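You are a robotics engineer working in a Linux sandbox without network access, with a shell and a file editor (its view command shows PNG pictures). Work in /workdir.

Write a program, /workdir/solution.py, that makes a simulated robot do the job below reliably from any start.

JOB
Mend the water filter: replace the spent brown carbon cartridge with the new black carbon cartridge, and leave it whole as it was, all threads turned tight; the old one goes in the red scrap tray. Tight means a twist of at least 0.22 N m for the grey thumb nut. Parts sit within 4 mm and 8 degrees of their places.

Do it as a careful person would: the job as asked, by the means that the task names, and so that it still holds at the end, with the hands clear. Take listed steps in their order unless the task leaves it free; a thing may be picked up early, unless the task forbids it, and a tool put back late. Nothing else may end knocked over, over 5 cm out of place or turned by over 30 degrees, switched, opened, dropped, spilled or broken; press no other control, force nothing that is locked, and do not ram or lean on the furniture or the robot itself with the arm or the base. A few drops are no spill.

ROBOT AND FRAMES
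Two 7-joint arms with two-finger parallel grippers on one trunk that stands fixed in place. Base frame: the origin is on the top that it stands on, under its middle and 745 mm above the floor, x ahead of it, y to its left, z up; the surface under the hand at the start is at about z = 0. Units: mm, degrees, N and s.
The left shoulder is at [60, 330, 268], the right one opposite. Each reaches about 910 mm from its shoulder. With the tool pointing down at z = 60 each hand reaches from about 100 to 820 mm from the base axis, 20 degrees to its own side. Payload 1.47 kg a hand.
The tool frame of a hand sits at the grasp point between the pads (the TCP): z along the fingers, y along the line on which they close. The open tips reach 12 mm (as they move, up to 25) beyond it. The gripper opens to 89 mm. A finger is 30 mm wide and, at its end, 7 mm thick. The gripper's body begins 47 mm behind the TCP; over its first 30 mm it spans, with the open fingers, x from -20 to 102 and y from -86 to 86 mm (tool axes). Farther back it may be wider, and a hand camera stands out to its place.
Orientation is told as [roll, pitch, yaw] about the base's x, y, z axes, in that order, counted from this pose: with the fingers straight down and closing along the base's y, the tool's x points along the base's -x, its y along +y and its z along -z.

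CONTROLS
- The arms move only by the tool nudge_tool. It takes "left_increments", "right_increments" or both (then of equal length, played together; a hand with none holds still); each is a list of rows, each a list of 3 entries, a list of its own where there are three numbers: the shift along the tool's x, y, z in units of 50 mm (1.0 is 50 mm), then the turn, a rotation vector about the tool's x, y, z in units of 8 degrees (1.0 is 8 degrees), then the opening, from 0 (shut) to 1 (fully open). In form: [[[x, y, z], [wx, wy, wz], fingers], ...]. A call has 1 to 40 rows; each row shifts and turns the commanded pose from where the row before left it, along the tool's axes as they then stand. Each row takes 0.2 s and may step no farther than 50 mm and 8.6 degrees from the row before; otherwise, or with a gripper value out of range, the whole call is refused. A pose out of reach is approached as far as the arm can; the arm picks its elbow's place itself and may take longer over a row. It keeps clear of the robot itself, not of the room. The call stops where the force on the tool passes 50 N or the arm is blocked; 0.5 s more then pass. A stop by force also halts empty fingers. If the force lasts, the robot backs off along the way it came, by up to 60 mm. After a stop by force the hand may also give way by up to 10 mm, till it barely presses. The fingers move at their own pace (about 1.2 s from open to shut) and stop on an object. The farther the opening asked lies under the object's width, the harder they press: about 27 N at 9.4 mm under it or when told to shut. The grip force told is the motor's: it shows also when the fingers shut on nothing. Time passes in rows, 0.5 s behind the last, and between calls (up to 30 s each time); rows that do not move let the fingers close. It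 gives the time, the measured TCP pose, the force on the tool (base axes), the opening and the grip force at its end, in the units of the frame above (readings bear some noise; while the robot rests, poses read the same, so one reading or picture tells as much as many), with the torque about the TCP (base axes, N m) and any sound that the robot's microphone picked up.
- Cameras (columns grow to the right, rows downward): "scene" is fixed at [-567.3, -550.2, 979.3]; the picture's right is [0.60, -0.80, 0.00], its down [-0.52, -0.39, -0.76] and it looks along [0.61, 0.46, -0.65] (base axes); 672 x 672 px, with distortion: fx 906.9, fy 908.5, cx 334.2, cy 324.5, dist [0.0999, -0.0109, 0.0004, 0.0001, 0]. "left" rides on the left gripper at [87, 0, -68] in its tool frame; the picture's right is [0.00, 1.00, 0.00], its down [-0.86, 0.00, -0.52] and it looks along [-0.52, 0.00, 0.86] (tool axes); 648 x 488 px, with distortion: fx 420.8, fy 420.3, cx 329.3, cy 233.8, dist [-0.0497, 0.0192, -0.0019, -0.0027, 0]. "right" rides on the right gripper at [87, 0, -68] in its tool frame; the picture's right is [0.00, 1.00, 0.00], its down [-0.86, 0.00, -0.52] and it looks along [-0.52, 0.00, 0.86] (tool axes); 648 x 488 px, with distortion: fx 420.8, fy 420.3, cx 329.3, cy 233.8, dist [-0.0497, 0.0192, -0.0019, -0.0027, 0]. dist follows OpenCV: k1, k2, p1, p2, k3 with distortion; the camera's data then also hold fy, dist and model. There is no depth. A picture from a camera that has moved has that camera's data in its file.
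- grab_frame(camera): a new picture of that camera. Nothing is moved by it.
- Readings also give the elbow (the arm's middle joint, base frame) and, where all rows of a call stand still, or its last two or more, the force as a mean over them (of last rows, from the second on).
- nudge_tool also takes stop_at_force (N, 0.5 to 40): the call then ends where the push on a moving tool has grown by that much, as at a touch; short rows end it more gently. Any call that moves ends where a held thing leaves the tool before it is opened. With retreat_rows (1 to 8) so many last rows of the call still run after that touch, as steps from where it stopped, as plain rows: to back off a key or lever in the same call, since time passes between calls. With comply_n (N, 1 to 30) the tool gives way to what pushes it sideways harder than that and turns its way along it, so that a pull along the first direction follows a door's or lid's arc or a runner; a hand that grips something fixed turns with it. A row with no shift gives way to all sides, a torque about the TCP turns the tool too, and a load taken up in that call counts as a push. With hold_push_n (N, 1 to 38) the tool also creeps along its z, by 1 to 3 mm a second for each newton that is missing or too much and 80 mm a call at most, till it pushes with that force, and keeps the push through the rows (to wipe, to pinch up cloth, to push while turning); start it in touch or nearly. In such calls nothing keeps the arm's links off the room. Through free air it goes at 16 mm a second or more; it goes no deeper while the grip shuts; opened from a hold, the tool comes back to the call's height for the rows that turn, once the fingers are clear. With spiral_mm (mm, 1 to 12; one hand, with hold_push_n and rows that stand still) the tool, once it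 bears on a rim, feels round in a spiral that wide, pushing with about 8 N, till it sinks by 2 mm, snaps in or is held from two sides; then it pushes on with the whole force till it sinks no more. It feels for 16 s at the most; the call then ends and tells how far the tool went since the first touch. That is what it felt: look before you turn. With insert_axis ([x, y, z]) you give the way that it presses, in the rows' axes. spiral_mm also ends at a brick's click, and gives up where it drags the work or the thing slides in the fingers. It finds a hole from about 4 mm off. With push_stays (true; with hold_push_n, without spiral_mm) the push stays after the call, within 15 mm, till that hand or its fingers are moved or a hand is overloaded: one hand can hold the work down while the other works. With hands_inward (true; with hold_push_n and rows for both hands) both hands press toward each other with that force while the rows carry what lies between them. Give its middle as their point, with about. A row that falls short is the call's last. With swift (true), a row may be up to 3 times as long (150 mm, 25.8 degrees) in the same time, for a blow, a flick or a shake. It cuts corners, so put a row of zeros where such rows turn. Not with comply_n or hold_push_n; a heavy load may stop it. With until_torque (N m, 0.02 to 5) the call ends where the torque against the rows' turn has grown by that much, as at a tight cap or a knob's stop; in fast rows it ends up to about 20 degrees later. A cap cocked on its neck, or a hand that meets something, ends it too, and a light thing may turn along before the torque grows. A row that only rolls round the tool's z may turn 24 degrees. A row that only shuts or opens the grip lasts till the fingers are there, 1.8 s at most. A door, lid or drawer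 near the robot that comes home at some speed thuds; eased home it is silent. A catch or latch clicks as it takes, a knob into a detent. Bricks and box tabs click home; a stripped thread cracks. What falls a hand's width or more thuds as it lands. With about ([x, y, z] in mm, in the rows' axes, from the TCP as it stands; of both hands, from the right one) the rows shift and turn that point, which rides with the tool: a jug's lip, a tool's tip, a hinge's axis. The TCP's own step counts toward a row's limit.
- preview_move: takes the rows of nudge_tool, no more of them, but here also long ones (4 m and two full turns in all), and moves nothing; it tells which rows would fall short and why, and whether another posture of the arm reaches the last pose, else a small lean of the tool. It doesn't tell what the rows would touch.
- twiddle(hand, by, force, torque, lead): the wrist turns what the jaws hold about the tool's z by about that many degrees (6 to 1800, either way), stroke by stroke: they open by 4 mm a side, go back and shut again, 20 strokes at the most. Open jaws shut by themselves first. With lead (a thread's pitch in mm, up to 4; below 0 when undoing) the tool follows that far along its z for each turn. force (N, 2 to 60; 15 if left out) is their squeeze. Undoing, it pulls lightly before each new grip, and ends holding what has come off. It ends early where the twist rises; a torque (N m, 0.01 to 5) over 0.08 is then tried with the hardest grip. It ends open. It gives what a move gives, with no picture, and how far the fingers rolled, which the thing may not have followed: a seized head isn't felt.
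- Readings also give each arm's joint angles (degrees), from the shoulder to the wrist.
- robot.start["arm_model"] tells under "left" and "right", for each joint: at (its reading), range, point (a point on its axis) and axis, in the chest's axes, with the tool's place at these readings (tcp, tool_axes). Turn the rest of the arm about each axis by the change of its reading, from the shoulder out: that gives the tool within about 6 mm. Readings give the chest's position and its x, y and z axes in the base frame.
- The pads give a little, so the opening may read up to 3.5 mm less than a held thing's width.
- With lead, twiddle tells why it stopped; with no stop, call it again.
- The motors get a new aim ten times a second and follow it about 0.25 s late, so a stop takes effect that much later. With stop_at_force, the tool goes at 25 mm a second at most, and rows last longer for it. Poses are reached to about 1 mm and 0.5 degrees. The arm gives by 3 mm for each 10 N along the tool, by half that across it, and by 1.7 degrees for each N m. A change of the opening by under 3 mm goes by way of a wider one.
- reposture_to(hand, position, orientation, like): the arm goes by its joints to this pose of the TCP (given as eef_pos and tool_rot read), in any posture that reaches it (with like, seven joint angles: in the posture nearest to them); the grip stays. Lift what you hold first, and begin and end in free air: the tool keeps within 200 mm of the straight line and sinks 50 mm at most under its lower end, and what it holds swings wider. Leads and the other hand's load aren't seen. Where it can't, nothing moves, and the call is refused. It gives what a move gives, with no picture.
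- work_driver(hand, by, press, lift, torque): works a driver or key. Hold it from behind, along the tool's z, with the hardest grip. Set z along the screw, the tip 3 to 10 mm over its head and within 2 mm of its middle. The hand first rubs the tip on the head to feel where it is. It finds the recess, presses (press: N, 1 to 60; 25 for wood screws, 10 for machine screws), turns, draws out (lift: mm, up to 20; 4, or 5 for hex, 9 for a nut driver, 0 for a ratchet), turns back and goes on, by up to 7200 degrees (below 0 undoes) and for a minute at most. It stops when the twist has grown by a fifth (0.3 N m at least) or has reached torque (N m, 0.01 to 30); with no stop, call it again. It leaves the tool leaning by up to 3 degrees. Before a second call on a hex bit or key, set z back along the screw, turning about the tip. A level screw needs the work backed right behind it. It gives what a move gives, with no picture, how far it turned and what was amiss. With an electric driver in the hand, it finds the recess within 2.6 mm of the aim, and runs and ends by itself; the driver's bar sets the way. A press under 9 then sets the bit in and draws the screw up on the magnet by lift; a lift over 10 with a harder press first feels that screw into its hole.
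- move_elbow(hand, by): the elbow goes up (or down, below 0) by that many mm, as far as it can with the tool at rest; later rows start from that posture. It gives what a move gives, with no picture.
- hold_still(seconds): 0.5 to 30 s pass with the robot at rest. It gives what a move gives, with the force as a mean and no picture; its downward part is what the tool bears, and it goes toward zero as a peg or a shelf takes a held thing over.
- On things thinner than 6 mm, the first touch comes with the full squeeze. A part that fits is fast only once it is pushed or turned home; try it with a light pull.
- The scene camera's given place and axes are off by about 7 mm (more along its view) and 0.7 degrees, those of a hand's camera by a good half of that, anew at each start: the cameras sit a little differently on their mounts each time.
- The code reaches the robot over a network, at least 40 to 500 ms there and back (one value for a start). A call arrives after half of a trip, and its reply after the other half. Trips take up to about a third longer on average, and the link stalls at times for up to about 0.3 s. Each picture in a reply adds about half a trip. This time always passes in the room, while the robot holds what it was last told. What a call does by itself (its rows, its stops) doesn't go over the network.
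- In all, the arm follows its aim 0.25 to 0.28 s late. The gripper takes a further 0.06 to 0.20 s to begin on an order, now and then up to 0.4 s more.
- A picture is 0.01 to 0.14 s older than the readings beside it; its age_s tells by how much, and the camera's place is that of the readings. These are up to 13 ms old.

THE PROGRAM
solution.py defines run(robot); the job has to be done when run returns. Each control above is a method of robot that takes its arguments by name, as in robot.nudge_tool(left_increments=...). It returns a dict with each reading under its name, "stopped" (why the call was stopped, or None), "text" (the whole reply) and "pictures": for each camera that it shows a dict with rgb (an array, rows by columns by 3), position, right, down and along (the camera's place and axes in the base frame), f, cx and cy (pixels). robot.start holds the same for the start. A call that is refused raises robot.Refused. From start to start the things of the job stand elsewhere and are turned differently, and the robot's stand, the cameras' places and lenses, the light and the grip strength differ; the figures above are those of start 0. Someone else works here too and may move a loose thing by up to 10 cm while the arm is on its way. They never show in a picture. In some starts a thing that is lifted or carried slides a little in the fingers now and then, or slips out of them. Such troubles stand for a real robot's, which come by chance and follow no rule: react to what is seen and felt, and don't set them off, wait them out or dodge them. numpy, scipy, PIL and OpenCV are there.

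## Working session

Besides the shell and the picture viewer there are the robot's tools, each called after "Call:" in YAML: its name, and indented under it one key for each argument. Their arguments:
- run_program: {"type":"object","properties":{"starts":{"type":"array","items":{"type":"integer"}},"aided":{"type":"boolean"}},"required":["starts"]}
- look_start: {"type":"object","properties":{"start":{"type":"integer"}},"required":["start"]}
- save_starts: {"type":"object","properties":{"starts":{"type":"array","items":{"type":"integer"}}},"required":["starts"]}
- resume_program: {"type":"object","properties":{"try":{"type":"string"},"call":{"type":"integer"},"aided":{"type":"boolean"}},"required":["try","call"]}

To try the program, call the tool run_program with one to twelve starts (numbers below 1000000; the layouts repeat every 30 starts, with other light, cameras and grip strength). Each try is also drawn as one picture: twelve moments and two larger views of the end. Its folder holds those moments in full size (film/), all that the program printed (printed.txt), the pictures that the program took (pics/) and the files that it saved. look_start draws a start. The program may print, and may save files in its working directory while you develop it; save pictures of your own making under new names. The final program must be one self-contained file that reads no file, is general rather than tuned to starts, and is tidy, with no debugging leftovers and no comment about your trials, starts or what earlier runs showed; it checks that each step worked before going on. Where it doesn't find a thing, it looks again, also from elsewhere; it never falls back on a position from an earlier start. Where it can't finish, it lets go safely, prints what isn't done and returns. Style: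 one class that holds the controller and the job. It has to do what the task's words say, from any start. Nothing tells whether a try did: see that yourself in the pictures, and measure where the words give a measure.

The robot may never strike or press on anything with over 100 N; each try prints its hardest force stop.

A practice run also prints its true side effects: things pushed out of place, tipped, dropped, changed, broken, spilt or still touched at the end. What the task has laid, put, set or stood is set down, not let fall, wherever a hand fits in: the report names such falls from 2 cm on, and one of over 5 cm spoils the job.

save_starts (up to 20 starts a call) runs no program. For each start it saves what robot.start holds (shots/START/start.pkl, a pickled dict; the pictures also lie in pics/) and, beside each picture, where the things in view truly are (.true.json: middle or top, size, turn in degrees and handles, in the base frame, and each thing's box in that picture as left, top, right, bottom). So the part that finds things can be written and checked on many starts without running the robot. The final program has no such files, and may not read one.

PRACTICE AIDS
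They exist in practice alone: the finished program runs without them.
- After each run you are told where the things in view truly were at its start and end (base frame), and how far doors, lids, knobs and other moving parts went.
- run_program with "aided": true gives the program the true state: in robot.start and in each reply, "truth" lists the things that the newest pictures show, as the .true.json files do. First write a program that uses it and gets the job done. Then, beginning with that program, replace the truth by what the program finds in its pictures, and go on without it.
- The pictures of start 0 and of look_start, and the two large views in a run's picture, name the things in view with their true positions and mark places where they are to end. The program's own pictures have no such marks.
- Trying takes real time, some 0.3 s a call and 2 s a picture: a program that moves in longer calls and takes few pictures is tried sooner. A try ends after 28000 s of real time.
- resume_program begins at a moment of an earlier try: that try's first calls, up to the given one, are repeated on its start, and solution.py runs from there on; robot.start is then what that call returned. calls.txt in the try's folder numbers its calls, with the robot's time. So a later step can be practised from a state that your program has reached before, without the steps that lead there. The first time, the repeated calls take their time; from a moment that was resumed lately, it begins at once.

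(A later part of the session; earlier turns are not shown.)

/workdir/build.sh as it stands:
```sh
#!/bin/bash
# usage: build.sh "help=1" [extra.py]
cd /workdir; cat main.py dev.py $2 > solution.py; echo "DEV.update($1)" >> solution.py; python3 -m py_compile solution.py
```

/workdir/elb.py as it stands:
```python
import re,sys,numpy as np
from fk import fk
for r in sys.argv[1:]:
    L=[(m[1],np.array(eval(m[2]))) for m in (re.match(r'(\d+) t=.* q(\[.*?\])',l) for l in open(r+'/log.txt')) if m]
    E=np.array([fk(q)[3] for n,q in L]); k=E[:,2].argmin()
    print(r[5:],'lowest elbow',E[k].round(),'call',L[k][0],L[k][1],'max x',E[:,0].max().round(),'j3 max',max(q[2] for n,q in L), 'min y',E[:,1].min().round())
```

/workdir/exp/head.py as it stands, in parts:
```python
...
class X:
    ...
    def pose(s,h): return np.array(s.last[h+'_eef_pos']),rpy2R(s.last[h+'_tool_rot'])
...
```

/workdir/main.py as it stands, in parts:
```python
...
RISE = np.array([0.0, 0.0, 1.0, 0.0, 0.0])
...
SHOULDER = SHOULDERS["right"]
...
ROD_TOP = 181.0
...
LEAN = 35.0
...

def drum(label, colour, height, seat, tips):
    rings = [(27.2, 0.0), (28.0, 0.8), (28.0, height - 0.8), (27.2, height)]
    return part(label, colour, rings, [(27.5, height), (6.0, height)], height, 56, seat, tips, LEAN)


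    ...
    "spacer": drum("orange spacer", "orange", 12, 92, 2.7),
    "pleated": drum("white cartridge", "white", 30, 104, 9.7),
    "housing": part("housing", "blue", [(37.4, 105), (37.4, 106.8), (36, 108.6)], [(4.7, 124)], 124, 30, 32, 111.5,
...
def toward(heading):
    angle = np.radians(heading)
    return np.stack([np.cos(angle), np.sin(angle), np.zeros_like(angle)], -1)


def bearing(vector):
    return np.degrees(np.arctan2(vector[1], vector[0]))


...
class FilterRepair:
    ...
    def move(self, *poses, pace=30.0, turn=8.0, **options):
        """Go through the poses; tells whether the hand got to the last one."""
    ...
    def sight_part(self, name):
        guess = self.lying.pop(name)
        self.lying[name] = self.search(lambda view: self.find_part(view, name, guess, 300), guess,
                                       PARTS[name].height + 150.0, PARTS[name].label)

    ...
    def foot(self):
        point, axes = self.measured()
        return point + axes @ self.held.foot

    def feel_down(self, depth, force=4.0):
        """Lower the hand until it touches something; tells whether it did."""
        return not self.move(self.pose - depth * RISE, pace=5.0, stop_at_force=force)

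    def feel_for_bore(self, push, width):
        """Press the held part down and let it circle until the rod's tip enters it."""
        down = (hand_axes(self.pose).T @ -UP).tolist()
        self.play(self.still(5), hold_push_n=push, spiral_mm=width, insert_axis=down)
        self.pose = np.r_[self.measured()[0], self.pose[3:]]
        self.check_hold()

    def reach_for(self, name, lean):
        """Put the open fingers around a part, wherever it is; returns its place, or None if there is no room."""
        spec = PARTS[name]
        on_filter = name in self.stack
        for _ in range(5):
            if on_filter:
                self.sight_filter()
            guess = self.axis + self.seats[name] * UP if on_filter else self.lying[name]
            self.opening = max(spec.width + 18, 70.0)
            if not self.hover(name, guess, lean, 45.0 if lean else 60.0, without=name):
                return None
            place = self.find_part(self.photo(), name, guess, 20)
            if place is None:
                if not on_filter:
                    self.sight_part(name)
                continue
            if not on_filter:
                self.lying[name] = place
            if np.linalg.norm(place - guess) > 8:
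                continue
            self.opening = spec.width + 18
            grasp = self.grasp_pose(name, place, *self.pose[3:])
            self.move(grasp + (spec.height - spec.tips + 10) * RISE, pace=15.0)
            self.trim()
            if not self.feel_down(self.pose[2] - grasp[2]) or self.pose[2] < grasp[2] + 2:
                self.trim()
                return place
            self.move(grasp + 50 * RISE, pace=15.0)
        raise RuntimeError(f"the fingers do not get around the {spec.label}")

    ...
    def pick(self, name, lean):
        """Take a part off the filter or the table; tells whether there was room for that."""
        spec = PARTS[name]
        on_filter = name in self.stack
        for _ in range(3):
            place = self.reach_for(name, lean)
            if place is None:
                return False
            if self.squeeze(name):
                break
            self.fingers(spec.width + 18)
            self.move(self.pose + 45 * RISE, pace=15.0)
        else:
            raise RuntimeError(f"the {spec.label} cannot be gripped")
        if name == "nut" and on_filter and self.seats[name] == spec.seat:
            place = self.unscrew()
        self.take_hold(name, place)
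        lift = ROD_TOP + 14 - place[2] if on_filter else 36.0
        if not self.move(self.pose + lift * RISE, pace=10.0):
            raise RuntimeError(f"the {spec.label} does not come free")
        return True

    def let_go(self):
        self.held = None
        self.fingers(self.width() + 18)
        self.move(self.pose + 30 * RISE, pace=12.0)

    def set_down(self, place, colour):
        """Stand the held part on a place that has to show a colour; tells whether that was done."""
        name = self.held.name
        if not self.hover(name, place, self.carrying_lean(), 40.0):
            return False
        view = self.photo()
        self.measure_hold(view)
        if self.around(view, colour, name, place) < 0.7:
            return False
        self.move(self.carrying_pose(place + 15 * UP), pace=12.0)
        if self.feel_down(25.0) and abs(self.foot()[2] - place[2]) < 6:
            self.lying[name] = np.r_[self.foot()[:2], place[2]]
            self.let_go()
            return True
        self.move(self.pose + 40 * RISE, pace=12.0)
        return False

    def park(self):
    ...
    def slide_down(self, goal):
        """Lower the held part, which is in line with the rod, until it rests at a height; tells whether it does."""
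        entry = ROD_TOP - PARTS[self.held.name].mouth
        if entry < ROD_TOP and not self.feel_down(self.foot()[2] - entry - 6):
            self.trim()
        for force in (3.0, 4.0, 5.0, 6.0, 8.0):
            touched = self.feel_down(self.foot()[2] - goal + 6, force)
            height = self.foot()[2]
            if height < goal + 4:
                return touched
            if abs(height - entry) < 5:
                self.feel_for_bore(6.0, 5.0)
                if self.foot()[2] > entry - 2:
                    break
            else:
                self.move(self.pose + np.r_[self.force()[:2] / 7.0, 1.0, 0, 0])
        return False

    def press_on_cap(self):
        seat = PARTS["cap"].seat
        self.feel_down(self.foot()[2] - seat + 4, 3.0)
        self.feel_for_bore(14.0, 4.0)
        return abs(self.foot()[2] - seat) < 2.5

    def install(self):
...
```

```bash
cd /workdir && grep -h "hold_pu" runs/018_*/log.txt runs/016_*/log.txt | sed -E 's/^[0-9]+ t=[0-9/]+ nudge right_i=5 //; s/ r\[.*\] (e[0-9]+ )?/ /' | cut -c1-330 | head -24
```

```text
hold_pu=6.0 spiral_=5.0 p[159.3, -43.8, 190.9] the right tool went since the first touch: [-0.2, -0.1, -0.1]
hold_pu=14.0 spiral_=4.0 p[160.5, -44.3, 199.9] | heard: snap | stopped in row 5 (right hand): it sank and bears again, or is held from two sides; the commanded pose is now the measured one
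hold_pu=14.0 spiral_=4.0 p[192.7, 14.6, 199.7] | heard: snap | stopped in row 5 (right hand): it sank and bears again, or is held from two sides; the commanded pose is now the measured one
hold_pu=6.0 spiral_=5.0 p[189.7, -12.2, 128.5] 
hold_pu=6.0 spiral_=5.0 p[186.7, -86.0, 190.7] | stopped in row 5 (right hand): it sank and bears again, or is held from two sides; the commanded pose is now the measured one
hold_pu=14.0 spiral_=4.0 p[186.6, -86.2, 199.7] | heard: snap | stopped in row 5 (right hand): it sank and bears again, or is held from two sides; the commanded pose is now the measured one
hold_pu=6.0 spiral_=5.0 p[18.9, -157.7, 138.2] the right tool went since the first touch: [0.5, -0.7, -70.5]
hold_pu=6.0 spiral_=5.0 p[168.7, 28.4, 127.8] 
hold_pu=6.0 spiral_=5.0 p[167.2, 25.6, 190.3] | stopped in row 5 (right hand): it sank and bears again, or is held from two sides; the commanded pose is now the measured one
hold_pu=14.0 spiral_=4.0 p[165.9, 25.1, 199.1] the right tool went since the first touch: [-1.0, -0.2, -1.1]
hold_pu=14.0 spiral_=4.0 p[181.5, 71.3, 199.4] | heard: snap | stopped in row 5 (right hand): it sank and bears again, or is held from two sides; the commanded pose is now the measured one
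hold_pu=6.0 spiral_=5.0 p[134.0, 31.3, 141.5] the right tool went since the first touch: [0.4, -4.6, 0.9]
hold_pu=6.0 spiral_=5.0 p[130.3, 34.4, 191.6] | stopped in row 5 (right hand): it sank and bears again, or is held from two sides; the commanded pose is now the measured one
hold_pu=14.0 spiral_=4.0 p[130.8, 34.3, 199.6] | heard: snap | stopped in row 5 (right hand): it sank and bears again, or is held from two sides; the commanded pose is now the measured one
hold_pu=6.0 spiral_=5.0 p[205.3, -16.1, 168.5] | stopped in row 5 (right hand): it sank and bears again, or is held from two sides; the commanded pose is now the measured one
hold_pu=6.0 spiral_=5.0 p[205.1, -16.2, 191.3] | stopped in row 5 (right hand): it sank and bears again, or is held from two sides; the commanded pose is now the measured one
hold_pu=14.0 spiral_=4.0 p[205.1, -16.3, 199.8] | heard: snap | stopped in row 5 (right hand): it sank and bears again, or is held from two sides; the commanded pose is now the measured one
hold_pu=6.0 spiral_=5.0 p[18.1, -158.6, 144.4] hardest press of base, trunk or arm so far: 73 N
hold_pu=6.0 spiral_=5.0 p[21.6, -159.9, 190.7] | hardest press of base, trunk or arm so far: 73 N | stopped in row 5 (right hand): it sank and bears again, or is held from two sides; the commanded pose is now the measured one
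hold_pu=14.0 spiral_=4.0 p[21.6, -160.5, 197.2] | heard: snap | hardest press of base, trunk or arm so far: 73 N | stopped in row 5 (right hand): it sank and bears again, or is held from two sides; the commanded pose is now the measured one
hold_pu=14.0 spiral_=4.0 p[21.7, -160.4, 197.4] | heard: snap | hardest press of base, trunk or arm so far: 73 N | stopped in row 5 (right hand): it sank and bears again, or is held from two sides; the commanded pose is now the measured one
hold_pu=6.0 spiral_=5.0 p[166.2, 24.0, 135.9] the right tool went since the first touch: [-0.1, -1.1, -29.5]
hold_pu=6.0 spiral_=5.0 p[165.9, 21.3, 190.9] | stopped in row 5 (right hand): it sank and bears again, or is held from two sides; the commanded pose is now the measured one
hold_pu=14.0 spiral_=4.0 p[165.7, 22.3, 199.7] | heard: snap | stopped in row 5 (right hand): it sank and bears again, or is held from two sides; the commanded pose is now the measured one
```

```bash
cd /workdir && python3 - <<'E'
s=open('main.py').read()
def rep(a,b):
    global s
    assert s.count(a)==1,(s.count(a),a)
    s=s.replace(a,b)
rep('''def drum(label, colour, height, seat, tips):''','''def drum(label, colour, height, seat, tips, lean=LEAN):''')
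rep('''height, 56, seat, tips, LEAN)''','''height, 56, seat, tips, lean)''')
rep('''"white", 30, 104, 9.7),''','''"white", 30, 104, 14.5, lean=0.0),''')
rep('''        on_filter = name in self.stack
        for _ in range(5):
''','''        on_filter, sighted = name in self.stack, False
        for _ in range(5):
''')
rep('''            if place is None:
                if not on_filter:
                    self.sight_part(name)
                continue
            if not on_filter:
''','''            if place is None and sighted:
                place = guess
            if place is None:
                if not on_filter:
                    self.sight_part(name)
                    sighted = np.linalg.norm(self.lying[name] - guess) < 5
                continue
            sighted = False
            if not on_filter:
''')
rep('''        lift = ROD_TOP + 14 - place[2] if on_filter else 36.0
        if not self.move(self.pose + lift * RISE, pace=10.0):
            raise''','''        if not (self.move(self.pose + (ROD_TOP + 14 - place[2]) * RISE, pace=10.0) if on_filter else self.rise(36.0)):
            raise''')
rep('''        self.move(self.pose + 30 * RISE, pace=12.0)
''','''        self.rise(30.0)
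''')
rep('''        self.move(self.pose + 40 * RISE, pace=12.0)
        return False
''','''        self.rise(40.0)
        return False
''')
rep('''            self.move(self.pose + 45 * RISE, pace=15.0)
''','''            self.rise(45.0)
''')
rep('''            self.move(grasp + 50 * RISE, pace=15.0)
''','''            self.rise(grasp[2] + 50 - self.pose[2])
''')
rep('''    def feel_for_bore(''','''    def rise(self, height):
        """Lift the hand; where the folded arm cannot go straight up, it goes a little outward too."""
        goal = self.pose + height * RISE
        outward = np.r_[toward(bearing(goal[:2] - SHOULDER)), 0, 0]
        return self.move(goal, pace=10.0) or not self.reading["stopped"] and self.move(goal + 12 * outward, pace=20.0)

    def feel_for_bore(''')
rep('''        for force in (3.0, 4.0, 5.0, 6.0, 8.0):
            touched = self.feel_down(self.foot()[2] - goal + 6, force)
            height = self.foot()[2]
            if height < goal + 4:
                return touched
            if abs(height - entry) < 5:
''','''        for force in (3.5, 4.5, 4.5, 5.0, 6.0, 8.0):
            touched = self.feel_down(self.foot()[2] - goal + 6, force)
            height = self.foot()[2]
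            if height < goal + 4:
                return touched
            if abs(height - entry) < 5 and force > 4:
''')
rep('''        return abs(self.foot()[2] - seat) < 2.5
''','''        return "heard: snap" in self.reading["text"] or abs(self.foot()[2] - seat) < 2.5
''')
open('main.py','w').write(s)
E
./build.sh ""; sed -i 's/grep -o .out of reach.\*. $r\/log.txt/grep -v " move_ " $r\/log.txt | grep -o "out of reach.*"/' chk.sh; cat chk.sh
```

```text
#!/bin/bash
for r in "$@"; do echo "#### $r  previews failed: $(grep -c ' preview ' $r/log.txt) elbows: $(grep -c ' move_ ' $r/log.txt)"; grep -nE 'leant on|SLIP|MOVED|NOSET|INPLACE False|(PART [a-z]+|FILTER [a-z]+) None|Traceback|REFUSED|repos.*right' $r/log.txt | tail -n +2 | sed -E 's/ F\[.*q\[/ q[/; s/, /,/g' | tr -s ' ' | cut -c1-150 | head -14; grep -v " move_ " $r/log.txt | grep -o "out of reach.*" | cut -c48-150 | head -4; grep -o 'fingers rolled.*' $r/log.txt | cut -c1-120; done; python3 elb.py "$@"
```

```bash
cd /workdir && sed -i 's/return "heard: snap" in/return "snap" in/' main.py && ./build.sh ""
```

```text
(no output)
```

Call:
run_program:
  starts: [52,48,64,60,61,63,37,41,46,49,53,54]
  aided: true

```text
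start 52: the program ran to its end; ended at 701 s after 459 calls; force stops 0; side effects: none; picture: runs/019_start52/film.png
truly, at the start (base frame, mm): water filter base middle [193.0, -45.0, 91.0], turned -52.0 degrees; blue mineral cartridge middle [184.0, -52.0, 47.0], turned -52.0 degrees; new black carbon cartridge middle [121.0, -240.0, 15.0], turned 5.0 degrees; orange spacer disc middle [184.0, -52.0, 98.0], turned -52.0 degrees; white pleated cartridge middle [184.0, -52.0, 119.0], turned -52.0 degrees; clear filter housing middle [184.0, -52.0, 94.0], turned -52.0 degrees; grey thumb nut middle [184.0, -52.0, 163.0], turned -52.0 degrees; yellow end cap middle [184.0, -52.0, 180.0], turned -52.0 degrees; spent brown carbon cartridge middle [184.0, -52.0, 77.0], turned -52.0 degrees; purifier scrap top [266.0, 243.0, 4.0], turned -93.0 degrees; green tray middle [263.0, -245.0, 6.0], turned -86.0 degrees; water filter leaflet middle [463.0, -29.0, 133.0], turned -94.0 degrees; red scrap tray middle [266.0, 243.0, 6.0], turned -93.0 degrees
truly, at the end (base frame, mm): water filter base middle [193.0, -46.0, 91.0], turned -51.0 degrees; blue mineral cartridge middle [185.0, -53.0, 47.0], turned -51.0 degrees; new black carbon cartridge middle [184.0, -53.0, 77.0], turned 165.0 degrees; orange spacer disc middle [185.0, -53.0, 98.0], turned -51.0 degrees; white pleated cartridge middle [185.0, -53.0, 119.0], turned -51.0 degrees; clear filter housing middle [185.0, -53.0, 94.0], turned -51.0 degrees; grey thumb nut middle [185.0, -53.0, 163.0], turned -62.0 degrees; yellow end cap middle [185.0, -53.0, 180.0], turned -49.0 degrees; spent brown carbon cartridge middle [267.0, 241.0, 19.0], turned 40.0 degrees; purifier scrap top [266.0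, 243.0, 4.0], turned -93.0 degrees; water filter leaflet middle [463.0, -29.0, 133.0], turned -94.0 degrees; green tray middle [263.0, -245.0, 6.0], turned -86.0 degrees; red scrap tray middle [266.0, 243.0, 6.0], turned -93.0 degrees
The filter is mended.

start 48: the program ran to its end; ended at 710 s after 466 calls; force stops 0; side effects: none; picture: runs/019_start48/film.png
truly, at the start (base frame, mm): water filter base middle [196.0, -6.0, 91.0], turned -53.0 degrees; blue mineral cartridge middle [187.0, -13.0, 47.0], turned -53.0 degrees; new black carbon cartridge middle [48.0, -196.0, 15.0], turned 140.0 degrees; orange spacer disc middle [187.0, -13.0, 98.0], turned -53.0 degrees; white pleated cartridge middle [187.0, -13.0, 119.0], turned -53.0 degrees; clear filter housing middle [187.0, -13.0, 94.0], turned -53.0 degrees; grey thumb nut middle [187.0, -13.0, 163.0], turned -53.0 degrees; yellow end cap middle [187.0, -13.0, 180.0], turned -53.0 degrees; spent brown carbon cartridge middle [187.0, -13.0, 77.0], turned -53.0 degrees; water filter leaflet middle [439.0, 86.0, 133.0], turned -92.0 degrees; green tray middle [228.0, -217.0, 6.0], turned -104.0 degrees; red scrap tray middle [214.0, 219.0, 6.0], turned -107.0 degrees
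truly, at the end (base frame, mm): water filter base middle [196.0, -7.0, 91.0], turned -54.0 degrees; blue mineral cartridge middle [187.0, -14.0, 47.0], turned -54.0 degrees; new black carbon cartridge middle [187.0, -15.0, 77.0], turned 113.0 degrees; orange spacer disc middle [188.0, -14.0, 98.0], turned -53.0 degrees; white pleated cartridge middle [188.0, -14.0, 119.0], turned -54.0 degrees; clear filter housing middle [187.0, -14.0, 94.0], turned -61.0 degrees; grey thumb nut middle [187.0, -14.0, 163.0], turned -66.0 degrees; yellow end cap middle [187.0, -14.0, 180.0], turned -53.0 degrees; spent brown carbon cartridge middle [214.0, 218.0, 19.0], turned -136.0 degrees; water filter leaflet middle [439.0, 86.0, 133.0], turned -92.0 degrees; green tray middle [228.0, -217.0, 6.0], turned -104.0 degrees; red scrap tray middle [214.0, 219.0, 6.0], turned -107.0 degrees
the housing slipped out of the fingers
The filter is mended.

start 64: the program ran to its end; ended at 597 s after 411 calls; force stops 0; side effects: none; picture: runs/019_start64/film.png
truly, at the start (base frame, mm): water filter base middle [218.0, -26.0, 91.0], turned -59.0 degrees; blue mineral cartridge middle [208.0, -31.0, 47.0], turned -59.0 degrees; new black carbon cartridge middle [162.0, -240.0, 15.0], turned -163.0 degrees; orange spacer disc middle [208.0, -31.0, 98.0], turned -59.0 degrees; white pleated cartridge middle [208.0, -31.0, 119.0], turned -59.0 degrees; clear filter housing middle [208.0, -31.0, 94.0], turned -59.0 degrees; grey thumb nut middle [208.0, -31.0, 163.0], turned -59.0 degrees; yellow end cap middle [208.0, -31.0, 180.0], turned -59.0 degrees; spent brown carbon cartridge middle [208.0, -31.0, 77.0], turned -59.0 degrees; water filter leaflet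 middle [498.0, 16.0, 133.0], turned -90.0 degrees; green tray middle [262.0, -268.0, 6.0], turned -101.0 degrees; red scrap tray middle [265.0, 175.0, 6.0], turned -116.0 degrees
truly, at the end (base frame, mm): water filter base middle [217.0, -25.0, 91.0], turned -58.0 degrees; blue mineral cartridge middle [207.0, -31.0, 47.0], turned -58.0 degrees; new black carbon cartridge middle [207.0, -31.0, 77.0], turned 119.0 degrees; orange spacer disc middle [208.0, -31.0, 98.0], turned -58.0 degrees; white pleated cartridge middle [207.0, -32.0, 119.0], turned -58.0 degrees; clear filter housing middle [207.0, -31.0, 94.0], turned -58.0 degrees; grey thumb nut middle [207.0, -31.0, 163.0], turned -70.0 degrees; yellow end cap middle [207.0, -31.0, 180.0], turned -82.0 degrees; red scrap tray middle [265.0, 175.0, 6.0], turned -116.0 degrees; water filter leaflet middle [498.0, 16.0, 133.0], turned -90.0 degrees; green tray middle [262.0, -268.0, 6.0], turned -101.0 degrees
The filter is mended.

start 60: the program ran to its end; ended at 611 s after 524 calls; force stops 0; side effects: none; picture: runs/019_start60/film.png
truly, at the start (base frame, mm): water filter base middle [157.0, -12.0, 91.0], turned -108.0 degrees; blue mineral cartridge middle [146.0, -8.0, 47.0], turned -108.0 degrees; new black carbon cartridge middle [103.0, -221.0, 15.0], turned -158.0 degrees; orange spacer disc middle [146.0, -8.0, 98.0], turned -108.0 degrees; white pleated cartridge middle [146.0, -8.0, 119.0], turned -108.0 degrees; clear filter housing middle [146.0, -8.0, 94.0], turned -108.0 degrees; grey thumb nut middle [146.0, -8.0, 163.0], turned -108.0 degrees; yellow end cap middle [146.0, -8.0, 180.0], turned -108.0 degrees; spent brown carbon cartridge middle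 [146.0, -8.0, 77.0], turned -108.0 degrees; purifier scrap top [261.0, 190.0, 4.0], turned -90.0 degrees; water filter leaflet middle [478.0, 10.0, 133.0], turned -99.0 degrees; red scrap tray middle [261.0, 190.0, 6.0], turned -90.0 degrees; green tray middle [247.0, -269.0, 6.0], turned -96.0 degrees
truly, at the end (base frame, mm): water filter base middle [157.0, -12.0, 91.0], turned -108.0 degrees; blue mineral cartridge middle [146.0, -8.0, 47.0], turned -108.0 degrees; new black carbon cartridge middle [147.0, -9.0, 77.0], turned 89.0 degrees; orange spacer disc middle [147.0, -8.0, 98.0], turned -109.0 degrees; white pleated cartridge middle [147.0, -8.0, 119.0], turned -109.0 degrees; clear filter housing middle [147.0, -8.0, 94.0], turned -141.0 degrees; grey thumb nut middle [146.0, -8.0, 163.0], turned -128.0 degrees; yellow end cap middle [146.0, -8.0, 180.0], turned -151.0 degrees; spent brown carbon cartridge middle [261.0, 192.0, 19.0], turned -155.0 degrees; purifier scrap top [261.0, 190.0, 4.0], turned -90.0 degrees; red scrap tray middle [261.0, 190.0, 6.0], turned -90.0 degrees; water filter leaflet middle [478.0, 10.0, 133.0], turned -99.0 degrees; green tray middle [247.0, -269.0, 6.0], turned -96.0 degrees
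the housing slipped out of the fingers
The filter is mended.

start 61: the program ran to its end; ended at 688 s after 432 calls; force stops 0; side effects: none; picture: runs/019_start61/film.png
truly, at the start (base frame, mm): water filter base middle [216.0, -37.0, 91.0], turned -78.0 degrees; blue mineral cartridge middle [205.0, -39.0, 47.0], turned -78.0 degrees; new black carbon cartridge middle [232.0, -242.0, 19.0], turned 91.0 degrees; clear filter housing middle [205.0, -39.0, 94.0], turned -78.0 degrees; grey thumb nut middle [205.0, -39.0, 163.0], turned -78.0 degrees; yellow end cap middle [205.0, -39.0, 180.0], turned -78.0 degrees; spent brown carbon cartridge middle [205.0, -39.0, 77.0], turned -78.0 degrees; purifier scrap top [261.0, 190.0, 4.0], turned -90.0 degrees; water filter leaflet middle [469.0, 9.0, 133.0], turned -87.0 degrees; green tray middle [232.0, -242.0, 6.0], turned -89.0 degrees
truly, at the end (base frame, mm): water filter base middle [217.0, -37.0, 91.0], turned -78.0 degrees; blue mineral cartridge middle [205.0, -39.0, 47.0], turned -78.0 degrees; new black carbon cartridge middle [206.0, -39.0, 77.0], turned 58.0 degrees; orange spacer disc middle [205.0, -39.0, 98.0], turned -83.0 degrees; clear filter housing middle [206.0, -39.0, 94.0], turned -78.0 degrees; grey thumb nut middle [205.0, -39.0, 163.0], turned -15.0 degrees; yellow end cap middle [205.0, -39.0, 180.0], turned -75.0 degrees; spent brown carbon cartridge middle [262.0, 193.0, 19.0], turned -162.0 degrees; purifier scrap top [261.0, 190.0, 4.0], turned -90.0 degrees; water filter leaflet middle [469.0, 9.0, 133.0], turned -87.0 degrees; green tray middle [232.0, -242.0, 6.0], turned -89.0 degrees; red scrap tray middle [261.0, 190.0, 6.0], turned -90.0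 degrees
The filter is mended.

start 63: the program ran to its end; ended at 355 s after 219 calls; force stops 0; side effects: none; picture: runs/019_start63/film.png
truly, at the start (base frame, mm): water filter base middle [190.0, 53.0, 91.0], turned -108.0 degrees; blue mineral cartridge middle [179.0, 56.0, 47.0], turned -108.0 degrees; new black carbon cartridge middle [98.0, -97.0, 15.0], turned -18.0 degrees; orange spacer disc middle [179.0, 56.0, 98.0], turned -108.0 degrees; white pleated cartridge middle [179.0, 56.0, 119.0], turned -108.0 degrees; clear filter housing middle [179.0, 56.0, 94.0], turned -108.0 degrees; grey thumb nut middle [179.0, 56.0, 163.0], turned -108.0 degrees; yellow end cap middle [179.0, 56.0, 180.0], turned -108.0 degrees; spent brown carbon cartridge middle [179.0, 56.0, 77.0], turned -108.0 degrees; purifier scrap top [261.0, 240.0, 4.0], turned -90.0 degrees; water filter leaflet middle [474.0, 107.0, 133.0], turned -99.0 degrees; red scrap tray middle [261.0, 240.0, 6.0], turned -90.0 degrees
truly, at the end (base frame, mm): water filter base middle [190.0, 53.0, 91.0], turned -108.0 degrees; blue mineral cartridge middle [180.0, 57.0, 47.0], turned -109.0 degrees; new black carbon cartridge middle [98.0, -97.0, 15.0], turned -18.0 degrees; orange spacer disc middle [232.0, -343.0, 6.0], turned 144.0 degrees; white pleated cartridge middle [392.0, -296.0, 15.0], turned -175.0 degrees; clear filter housing middle [280.0, -88.0, 62.0], turned -133.0 degrees; yellow end cap middle [73.0, 136.0, 8.0], turned -83.0 degrees; spent brown carbon cartridge middle [179.0, 57.0, 77.0], turned -109.0 degrees; purifier scrap top [261.0, 240.0, 4.0], turned -90.0 degrees; red scrap tray middle [261.0, 240.0, 6.0], turned -90.0 degrees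; water filter leaflet middle [474.0, 107.0, 133.0], turned -99.0 degrees; green tray middle [261.0, -218.0, 6.0], turned -96.0 degrees
Stopped: the brown cartridge does not come free. Not done: put the brown cartridge in the red tray; fit the black cartridge; fit the orange spacer; fit the white cartridge; fit the housing; fit the thumb nut; fit the end cap.

start 37: the program ran to its end; ended at 819 s after 447 calls; force stops 0; side effects: none; picture: runs/019_start37/film.png
truly, at the start (base frame, mm): water filter base middle [195.0, -65.0, 91.0], turned -95.0 degrees; blue mineral cartridge middle [183.0, -64.0, 47.0], turned -95.0 degrees; new black carbon cartridge middle [167.0, -194.0, 15.0], turned 8.0 degrees; orange spacer disc middle [183.0, -64.0, 98.0], turned -95.0 degrees; white pleated cartridge middle [183.0, -64.0, 119.0], turned -95.0 degrees; clear filter housing middle [183.0, -64.0, 94.0], turned -95.0 degrees; grey thumb nut middle [183.0, -64.0, 163.0], turned -95.0 degrees; yellow end cap middle [183.0, -64.0, 180.0], turned -95.0 degrees; spent brown carbon cartridge middle [183.0, -64.0, 77.0], turned -95.0 degrees; purifier scrap top [265.0, 156.0, 4.0], turned -97.0 degrees; water filter leaflet middle [499.0, 15.0, 133.0], turned -94.0 degrees; green tray middle [252.0, -260.0, 6.0], turned -98.0 degrees; red scrap tray middle [265.0, 156.0, 6.0], turned -97.0 degrees
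truly, at the end (base frame, mm): water filter base middle [195.0, -65.0, 91.0], turned -95.0 degrees; blue mineral cartridge middle [184.0, -64.0, 47.0], turned -95.0 degrees; new black carbon cartridge middle [184.0, -64.0, 77.0], turned 150.0 degrees; orange spacer disc middle [184.0, -63.0, 98.0], turned -96.0 degrees; white pleated cartridge middle [184.0, -64.0, 119.0], turned -95.0 degrees; clear filter housing middle [184.0, -64.0, 94.0], turned -96.0 degrees; grey thumb nut middle [184.0, -64.0, 163.0], turned -117.0 degrees; yellow end cap middle [184.0, -64.0, 180.0], turned -121.0 degrees; spent brown carbon cartridge middle [265.0, 156.0, 19.0], turned 97.0 degrees; purifier scrap top [265.0, 156.0, 4.0], turned -97.0 degrees; green tray middle [252.0, -260.0, 6.0], turned -98.0 degrees; red scrap tray middle [265.0, 156.0, 6.0], turned -97.0 degrees; water filter leaflet middle [499.0, 15.0, 133.0], turned -94.0 degrees
The filter is mended.

start 41: the program ran to its end; ended at 659 s after 422 calls; force stops 0; side effects: none; picture: runs/019_start41/film.png
truly, at the start (base frame, mm): water filter base middle [141.0, -124.0, 91.0], turned -79.0 degrees; blue mineral cartridge middle [130.0, -126.0, 47.0], turned -79.0 degrees; new black carbon cartridge middle [201.0, -285.0, 19.0], turned -86.0 degrees; orange spacer disc middle [130.0, -126.0, 98.0], turned -79.0 degrees; clear filter housing middle [130.0, -126.0, 94.0], turned -79.0 degrees; grey thumb nut middle [130.0, -126.0, 163.0], turned -79.0 degrees; yellow end cap middle [130.0, -126.0, 180.0], turned -79.0 degrees; spent brown carbon cartridge middle [130.0, -126.0, 77.0], turned -79.0 degrees; purifier scrap top [264.0, 150.0, 4.0], turned -93.0 degrees; water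 filter leaflet middle [492.0, -19.0, 133.0], turned -91.0 degrees; green tray middle [234.0, -310.0, 6.0], turned -92.0 degrees; red scrap tray middle [264.0, 150.0, 6.0], turned -93.0 degrees
truly, at the end (base frame, mm): water filter base middle [140.0, -125.0, 91.0], turned -80.0 degrees; blue mineral cartridge middle [129.0, -127.0, 47.0], turned -80.0 degrees; new black carbon cartridge middle [129.0, -126.0, 77.0], turned 86.0 degrees; orange spacer disc middle [130.0, -127.0, 98.0], turned -82.0 degrees; clear filter housing middle [129.0, -128.0, 94.0], turned -70.0 degrees; grey thumb nut middle [129.0, -127.0, 163.0], turned -111.0 degrees; yellow end cap middle [129.0, -127.0, 180.0], turned -77.0 degrees; spent brown carbon cartridge middle [262.0, 150.0, 19.0], turned -163.0 degrees; purifier scrap top [264.0, 150.0, 4.0], turned -93.0 degrees; green tray middle [234.0, -310.0, 6.0], turned -92.0 degrees; red scrap tray middle [264.0, 150.0, 6.0], turned -93.0 degrees; water filter leaflet middle [492.0, -19.0, 133.0], turned -91.0 degrees
The filter is mended.

start 46: the program ran to its end; ended at 647 s after 436 calls; force stops 0; side effects: none; picture: runs/019_start46/film.png
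truly, at the start (base frame, mm): water filter base middle [210.0, -47.0, 91.0], turned -86.0 degrees; blue mineral cartridge middle [199.0, -48.0, 47.0], turned -86.0 degrees; new black carbon cartridge middle [110.0, -174.0, 15.0], turned -96.0 degrees; orange spacer disc middle [199.0, -48.0, 98.0], turned -86.0 degrees; white pleated cartridge middle [199.0, -48.0, 119.0], turned -86.0 degrees; clear filter housing middle [199.0, -48.0, 94.0], turned -86.0 degrees; grey thumb nut middle [199.0, -48.0, 163.0], turned -86.0 degrees; yellow end cap middle [199.0, -48.0, 180.0], turned -86.0 degrees; spent brown carbon cartridge middle [199.0, -48.0, 77.0], turned -86.0 degrees; purifier scrap top [265.0, 222.0, 4.0], turned -91.0 degrees; water filter leaflet middle [475.0, 10.0, 133.0], turned -94.0 degrees; green tray middle [276.0, -230.0, 6.0], turned -96.0 degrees; red scrap tray middle [265.0, 222.0, 6.0], turned -91.0 degrees
truly, at the end (base frame, mm): water filter base middle [210.0, -47.0, 91.0], turned -86.0 degrees; blue mineral cartridge middle [199.0, -48.0, 47.0], turned -86.0 degrees; new black carbon cartridge middle [199.0, -49.0, 77.0], turned 25.0 degrees; orange spacer disc middle [199.0, -49.0, 98.0], turned -85.0 degrees; white pleated cartridge middle [198.0, -48.0, 119.0], turned -86.0 degrees; clear filter housing middle [199.0, -48.0, 94.0], turned -86.0 degrees; grey thumb nut middle [199.0, -48.0, 163.0], turned -82.0 degrees; yellow end cap middle [199.0, -48.0, 180.0], turned -86.0 degrees; spent brown carbon cartridge middle [264.0, 223.0, 19.0], turned 81.0 degrees; purifier scrap top [265.0, 222.0, 4.0], turned -91.0 degrees; green tray middle [276.0, -230.0, 6.0], turned -96.0 degrees; water filter leaflet middle [475.0, 10.0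, 133.0], turned -94.0 degrees; red scrap tray middle [265.0, 222.0, 6.0], turned -91.0 degrees
The filter is mended.

start 49: the program ran to its end; ended at 610 s after 435 calls; force stops 0; side effects: none; picture: runs/019_start49/film.png
truly, at the start (base frame, mm): water filter base middle [194.0, -16.0, 91.0], turned -124.0 degrees; blue mineral cartridge middle [184.0, -10.0, 47.0], turned -124.0 degrees; new black carbon cartridge middle [121.0, -193.0, 15.0], turned 151.0 degrees; clear filter housing middle [184.0, -10.0, 94.0], turned -124.0 degrees; grey thumb nut middle [184.0, -10.0, 163.0], turned -124.0 degrees; yellow end cap middle [184.0, -10.0, 180.0], turned -124.0 degrees; spent brown carbon cartridge middle [184.0, -10.0, 77.0], turned -124.0 degrees; purifier scrap top [261.0, 190.0, 4.0], turned -90.0 degrees; water filter leaflet middle [469.0, -10.0, 133.0], turned -82.0 degrees; green tray middle [261.0, -250.0, 6.0], turned -90.0 degrees; red scrap tray middle [261.0, 190.0, 6.0], turned -90.0 degrees
truly, at the end (base frame, mm): water filter base middle [192.0, -15.0, 91.0], turned -122.0 degrees; blue mineral cartridge middle [182.0, -9.0, 47.0], turned -122.0 degrees; new black carbon cartridge middle [182.0, -9.0, 77.0], turned -135.0 degrees; orange spacer disc middle [183.0, -8.0, 98.0], turned -152.0 degrees; clear filter housing middle [183.0, -9.0, 94.0], turned -123.0 degrees; grey thumb nut middle [182.0, -9.0, 163.0], turned -139.0 degrees; yellow end cap middle [182.0, -9.0, 180.0], turned -126.0 degrees; spent brown carbon cartridge middle [269.0, 174.0, 19.0], turned -5.0 degrees; purifier scrap top [261.0, 190.0, 4.0], turned -90.0 degrees; water filter leaflet middle [469.0, -10.0, 133.0], turned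 -82.0 degrees; red scrap tray middle [261.0, 190.0, 6.0], turned -90.0 degrees; green tray middle [261.0, -250.0, 6.0], turned -90.0 degrees
The filter is mended.

start 53: the program ran to its end; ended at 656 s after 432 calls; force stops 0; side effects: none; picture: runs/019_start53/film.png
truly, at the start (base frame, mm): water filter base middle [214.0, 41.0, 91.0], turned -58.0 degrees; blue mineral cartridge middle [204.0, 35.0, 47.0], turned -58.0 degrees; new black carbon cartridge middle [21.0, -150.0, 15.0], turned 174.0 degrees; orange spacer disc middle [204.0, 35.0, 98.0], turned -58.0 degrees; white pleated cartridge middle [204.0, 35.0, 119.0], turned -58.0 degrees; clear filter housing middle [204.0, 35.0, 94.0], turned -58.0 degrees; grey thumb nut middle [204.0, 35.0, 163.0], turned -58.0 degrees; yellow end cap middle [204.0, 35.0, 180.0], turned -58.0 degrees; spent brown carbon cartridge middle [204.0, 35.0, 77.0], turned -58.0 degrees; purifier scrap top [262.0, 233.0, 4.0], turned -98.0 degrees; water filter leaflet middle [492.0, 105.0, 133.0], turned -88.0 degrees; green tray middle [275.0, -169.0, 6.0], turned -82.0 degrees; red scrap tray middle [262.0, 233.0, 6.0], turned -98.0 degrees
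truly, at the end (base frame, mm): water filter base middle [214.0, 41.0, 91.0], turned -58.0 degrees; blue mineral cartridge middle [204.0, 35.0, 47.0], turned -58.0 degrees; new black carbon cartridge middle [205.0, 35.0, 77.0], turned -159.0 degrees; orange spacer disc middle [205.0, 36.0, 98.0], turned -178.0 degrees; white pleated cartridge middle [205.0, 36.0, 119.0], turned -67.0 degrees; clear filter housing middle [204.0, 34.0, 94.0], turned -58.0 degrees; grey thumb nut middle [204.0, 35.0, 163.0], turned -72.0 degrees; yellow end cap middle [204.0, 35.0, 180.0], turned -88.0 degrees; spent brown carbon cartridge middle [263.0, 234.0, 19.0], turned -146.0 degrees; purifier scrap top [262.0, 233.0, 4.0], turned -98.0 degrees; red scrap tray middle [262.0, 233.0, 6.0], turned -98.0 degrees; green tray middle [275.0, -169.0, 6.0], turned -82.0 degrees; water filter leaflet middle [492.0, 105.0, 133.0], turned -88.0 degrees
The filter is mended.

start 54: the program ran to its end; ended at 627 s after 432 calls; force stops 0; side effects: none; picture: runs/019_start54/film.png
truly, at the start (base frame, mm): water filter base middle [211.0, -140.0, 91.0], turned -95.0 degrees; blue mineral cartridge middle [200.0, -139.0, 47.0], turned -95.0 degrees; new black carbon cartridge middle [27.0, -143.0, 15.0], turned -17.0 degrees; orange spacer disc middle [200.0, -139.0, 98.0], turned -95.0 degrees; white pleated cartridge middle [200.0, -139.0, 119.0], turned -95.0 degrees; clear filter housing middle [200.0, -139.0, 94.0], turned -95.0 degrees; grey thumb nut middle [200.0, -139.0, 163.0], turned -95.0 degrees; yellow end cap middle [200.0, -139.0, 180.0], turned -95.0 degrees; spent brown carbon cartridge middle [200.0, -139.0, 77.0], turned -95.0 degrees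; purifier scrap top [222.0, 178.0, 4.0], turned -93.0 degrees; water filter leaflet middle [426.0, -27.0, 133.0], turned -85.0 degrees
truly, at the end (base frame, mm): water filter base middle [210.0, -140.0, 91.0], turned -94.0 degrees; blue mineral cartridge middle [199.0, -139.0, 47.0], turned -94.0 degrees; new black carbon cartridge middle [200.0, -139.0, 77.0], turned -53.0 degrees; orange spacer disc middle [199.0, -139.0, 98.0], turned -93.0 degrees; white pleated cartridge middle [198.0, -140.0, 119.0], turned 178.0 degrees; clear filter housing middle [199.0, -138.0, 94.0], turned -93.0 degrees; grey thumb nut middle [199.0, -139.0, 163.0], turned -103.0 degrees; yellow end cap middle [199.0, -139.0, 180.0], turned -95.0 degrees; spent brown carbon cartridge middle [222.0, 178.0, 19.0], turned 135.0 degrees; purifier scrap top [222.0, 178.0, 4.0], turned -93.0 degrees; water filter leaflet middle [426.0, -27.0, 133.0], turned -85.0 degrees; green tray middle [213.0, -314.0, 6.0], turned -91.0 degrees; red scrap tray middle [222.0, 178.0, 6.0], turned -93.0 degrees
The filter is mended.
```

```bash
cd /workdir && ./chk.sh runs/019_* 2>&1 | head -150
```

```text
#### runs/019_start37  previews failed: 0 elbows: 6
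233: PART new None true [ 167. -194. 0.] guess [ 168.2 -194. 0. ] tilt 0 q (0.63,0.86)
241: PART new None true [ 167. -194. 0.] guess [ 167.1 -194.3 0. ] tilt 0 q (0.63,0.79)
434: PART cap None true [171. 33. 0.] guess [264.6 24.5 0. ] tilt 0 q (0.18,0.0)
fingers rolled: 8.0 | strokes: 2 | stopped: the twist at the wrist rose to the torque asked for
#### runs/019_start41  previews failed: 0 elbows: 7
fingers rolled: 8.0 | strokes: 2 | stopped: the twist at the wrist rose to the torque asked for
#### runs/019_start46  previews failed: 30 elbows: 6
fingers rolled: 8.0 | strokes: 2 | stopped: the twist at the wrist rose to the torque asked for
#### runs/019_start48  previews failed: 36 elbows: 5
147: SLIP housing [186. -14. 296. 68. 0.]
240: NOSET [ 72. 152. 0.] wood
fingers rolled: 8.0 | strokes: 2 | stopped: the twist at the wrist rose to the torque asked for
#### runs/019_start49  previews failed: 13 elbows: 4
285: INPLACE False
fingers rolled: 8.0 | strokes: 2 | stopped: the twist at the wrist rose to the torque asked for
#### runs/019_start52  previews failed: 30 elbows: 4
fingers rolled: 8.0 | strokes: 2 | stopped: the twist at the wrist rose to the torque asked for
#### runs/019_start53  previews failed: 13 elbows: 6
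fingers rolled: 8.0 | strokes: 2 | stopped: the twist at the wrist rose to the torque asked for
#### runs/019_start54  previews failed: 1 elbows: 7
139: NOSET [ 376. -344. 0.] wood
293: PART pleated None true [ 90. 127. 0.] guess [137.1 56.3 0. ] tilt 0 q (0.24,-0.02)
fingers rolled: 8.0 | strokes: 2 | stopped: the twist at the wrist rose to the torque asked for
#### runs/019_start60  previews failed: 85 elbows: 4
136: SLIP housing [146. -8. 225. 75. 0.]
 row 2 (row 2: the arm would meet the robot's body; short by 4.0 mm and 0.0 degrees)
 row 1 (row 1: the arm would meet the robot's body; short by 8.0 mm and 0.0 degrees)
fingers rolled: 8.0 | strokes: 2 | stopped: the twist at the wrist rose to the torque asked for
#### runs/019_start61  previews failed: 0 elbows: 5
fingers rolled: 8.0 | strokes: 2 | stopped: the twist at the wrist rose to the torque asked for
#### runs/019_start63  previews failed: 19 elbows: 4
 row 2 (row 2: the arm would meet the other arm; short by 9.0 mm and 0.0 degrees)
 row 2 (row 2: the arm would meet the other arm; short by 6.0 mm and 0.0 degrees)
 row 1 (row 1: the arm would meet the other arm; short by 13.0 mm and 0.0 degrees)
#### runs/019_start64  previews failed: 6 elbows: 4
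fingers rolled: 8.0 | strokes: 2 | stopped: the twist at the wrist rose to the torque asked for
019_start37 lowest elbow [-164. -464.  411.] call 230 [ 34 -71  16 170  16  80  75] max x 168.0 j3 max 41 min y -536.0
019_start41 lowest elbow [ 260. -528.  366.] call 105 [128 -78 -43 160 -42  92 -91] max x 263.0 j3 max 38 min y -555.0
019_start46 lowest elbow [-144. -310.  484.] call 36 [  5 -50  46 141  33  80  90] max x 152.0 j3 max 46 min y -481.0
019_start48 lowest elbow [ 208. -193.  487.] call 255 [ 34  34  36 121  41  17  81] max x 208.0 j3 max 46 min y -431.0
019_start49 lowest elbow [ 144. -173.  507.] call 216 [ 56  27  20 121 -78  38 -59] max x 156.0 j3 max 49 min y -407.0
019_start52 lowest elbow [ 212. -180.  476.] call 227 [ 37  37  33 114  64  13  69] max x 212.0 j3 max 41 min y -512.0
019_start53 lowest elbow [-113. -484.  455.] call 309 [ 36 -60 -26 162 -23  76  13] max x 203.0 j3 max 53 min y -484.0
019_start54 lowest elbow [ 199. -110.  413.] call 211 [55 51 14 75  8 84 32] max x 199.0 j3 max 48 min y -562.0
019_start60 lowest elbow [ 203. -204.  496.] call 237 [ 33  31  32 122  49  19  75] max x 203.0 j3 max 46 min y -464.0
019_start61 lowest elbow [ -93. -543.  409.] call 282 [ 44 -66 -63 167 -59  72 -26] max x 175.0 j3 max 42 min y -543.0
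019_start63 lowest elbow [  86. -184.  526.] call 60 [ 75  20  14 129  -9  32 -24] max x 149.0 j3 max 53 min y -366.0
019_start64 lowest elbow [ 229. -105.  365.] call 212 [ 48  62  29  59 -13  97  25] max x 229.0 j3 max 36 min y -525.0
```

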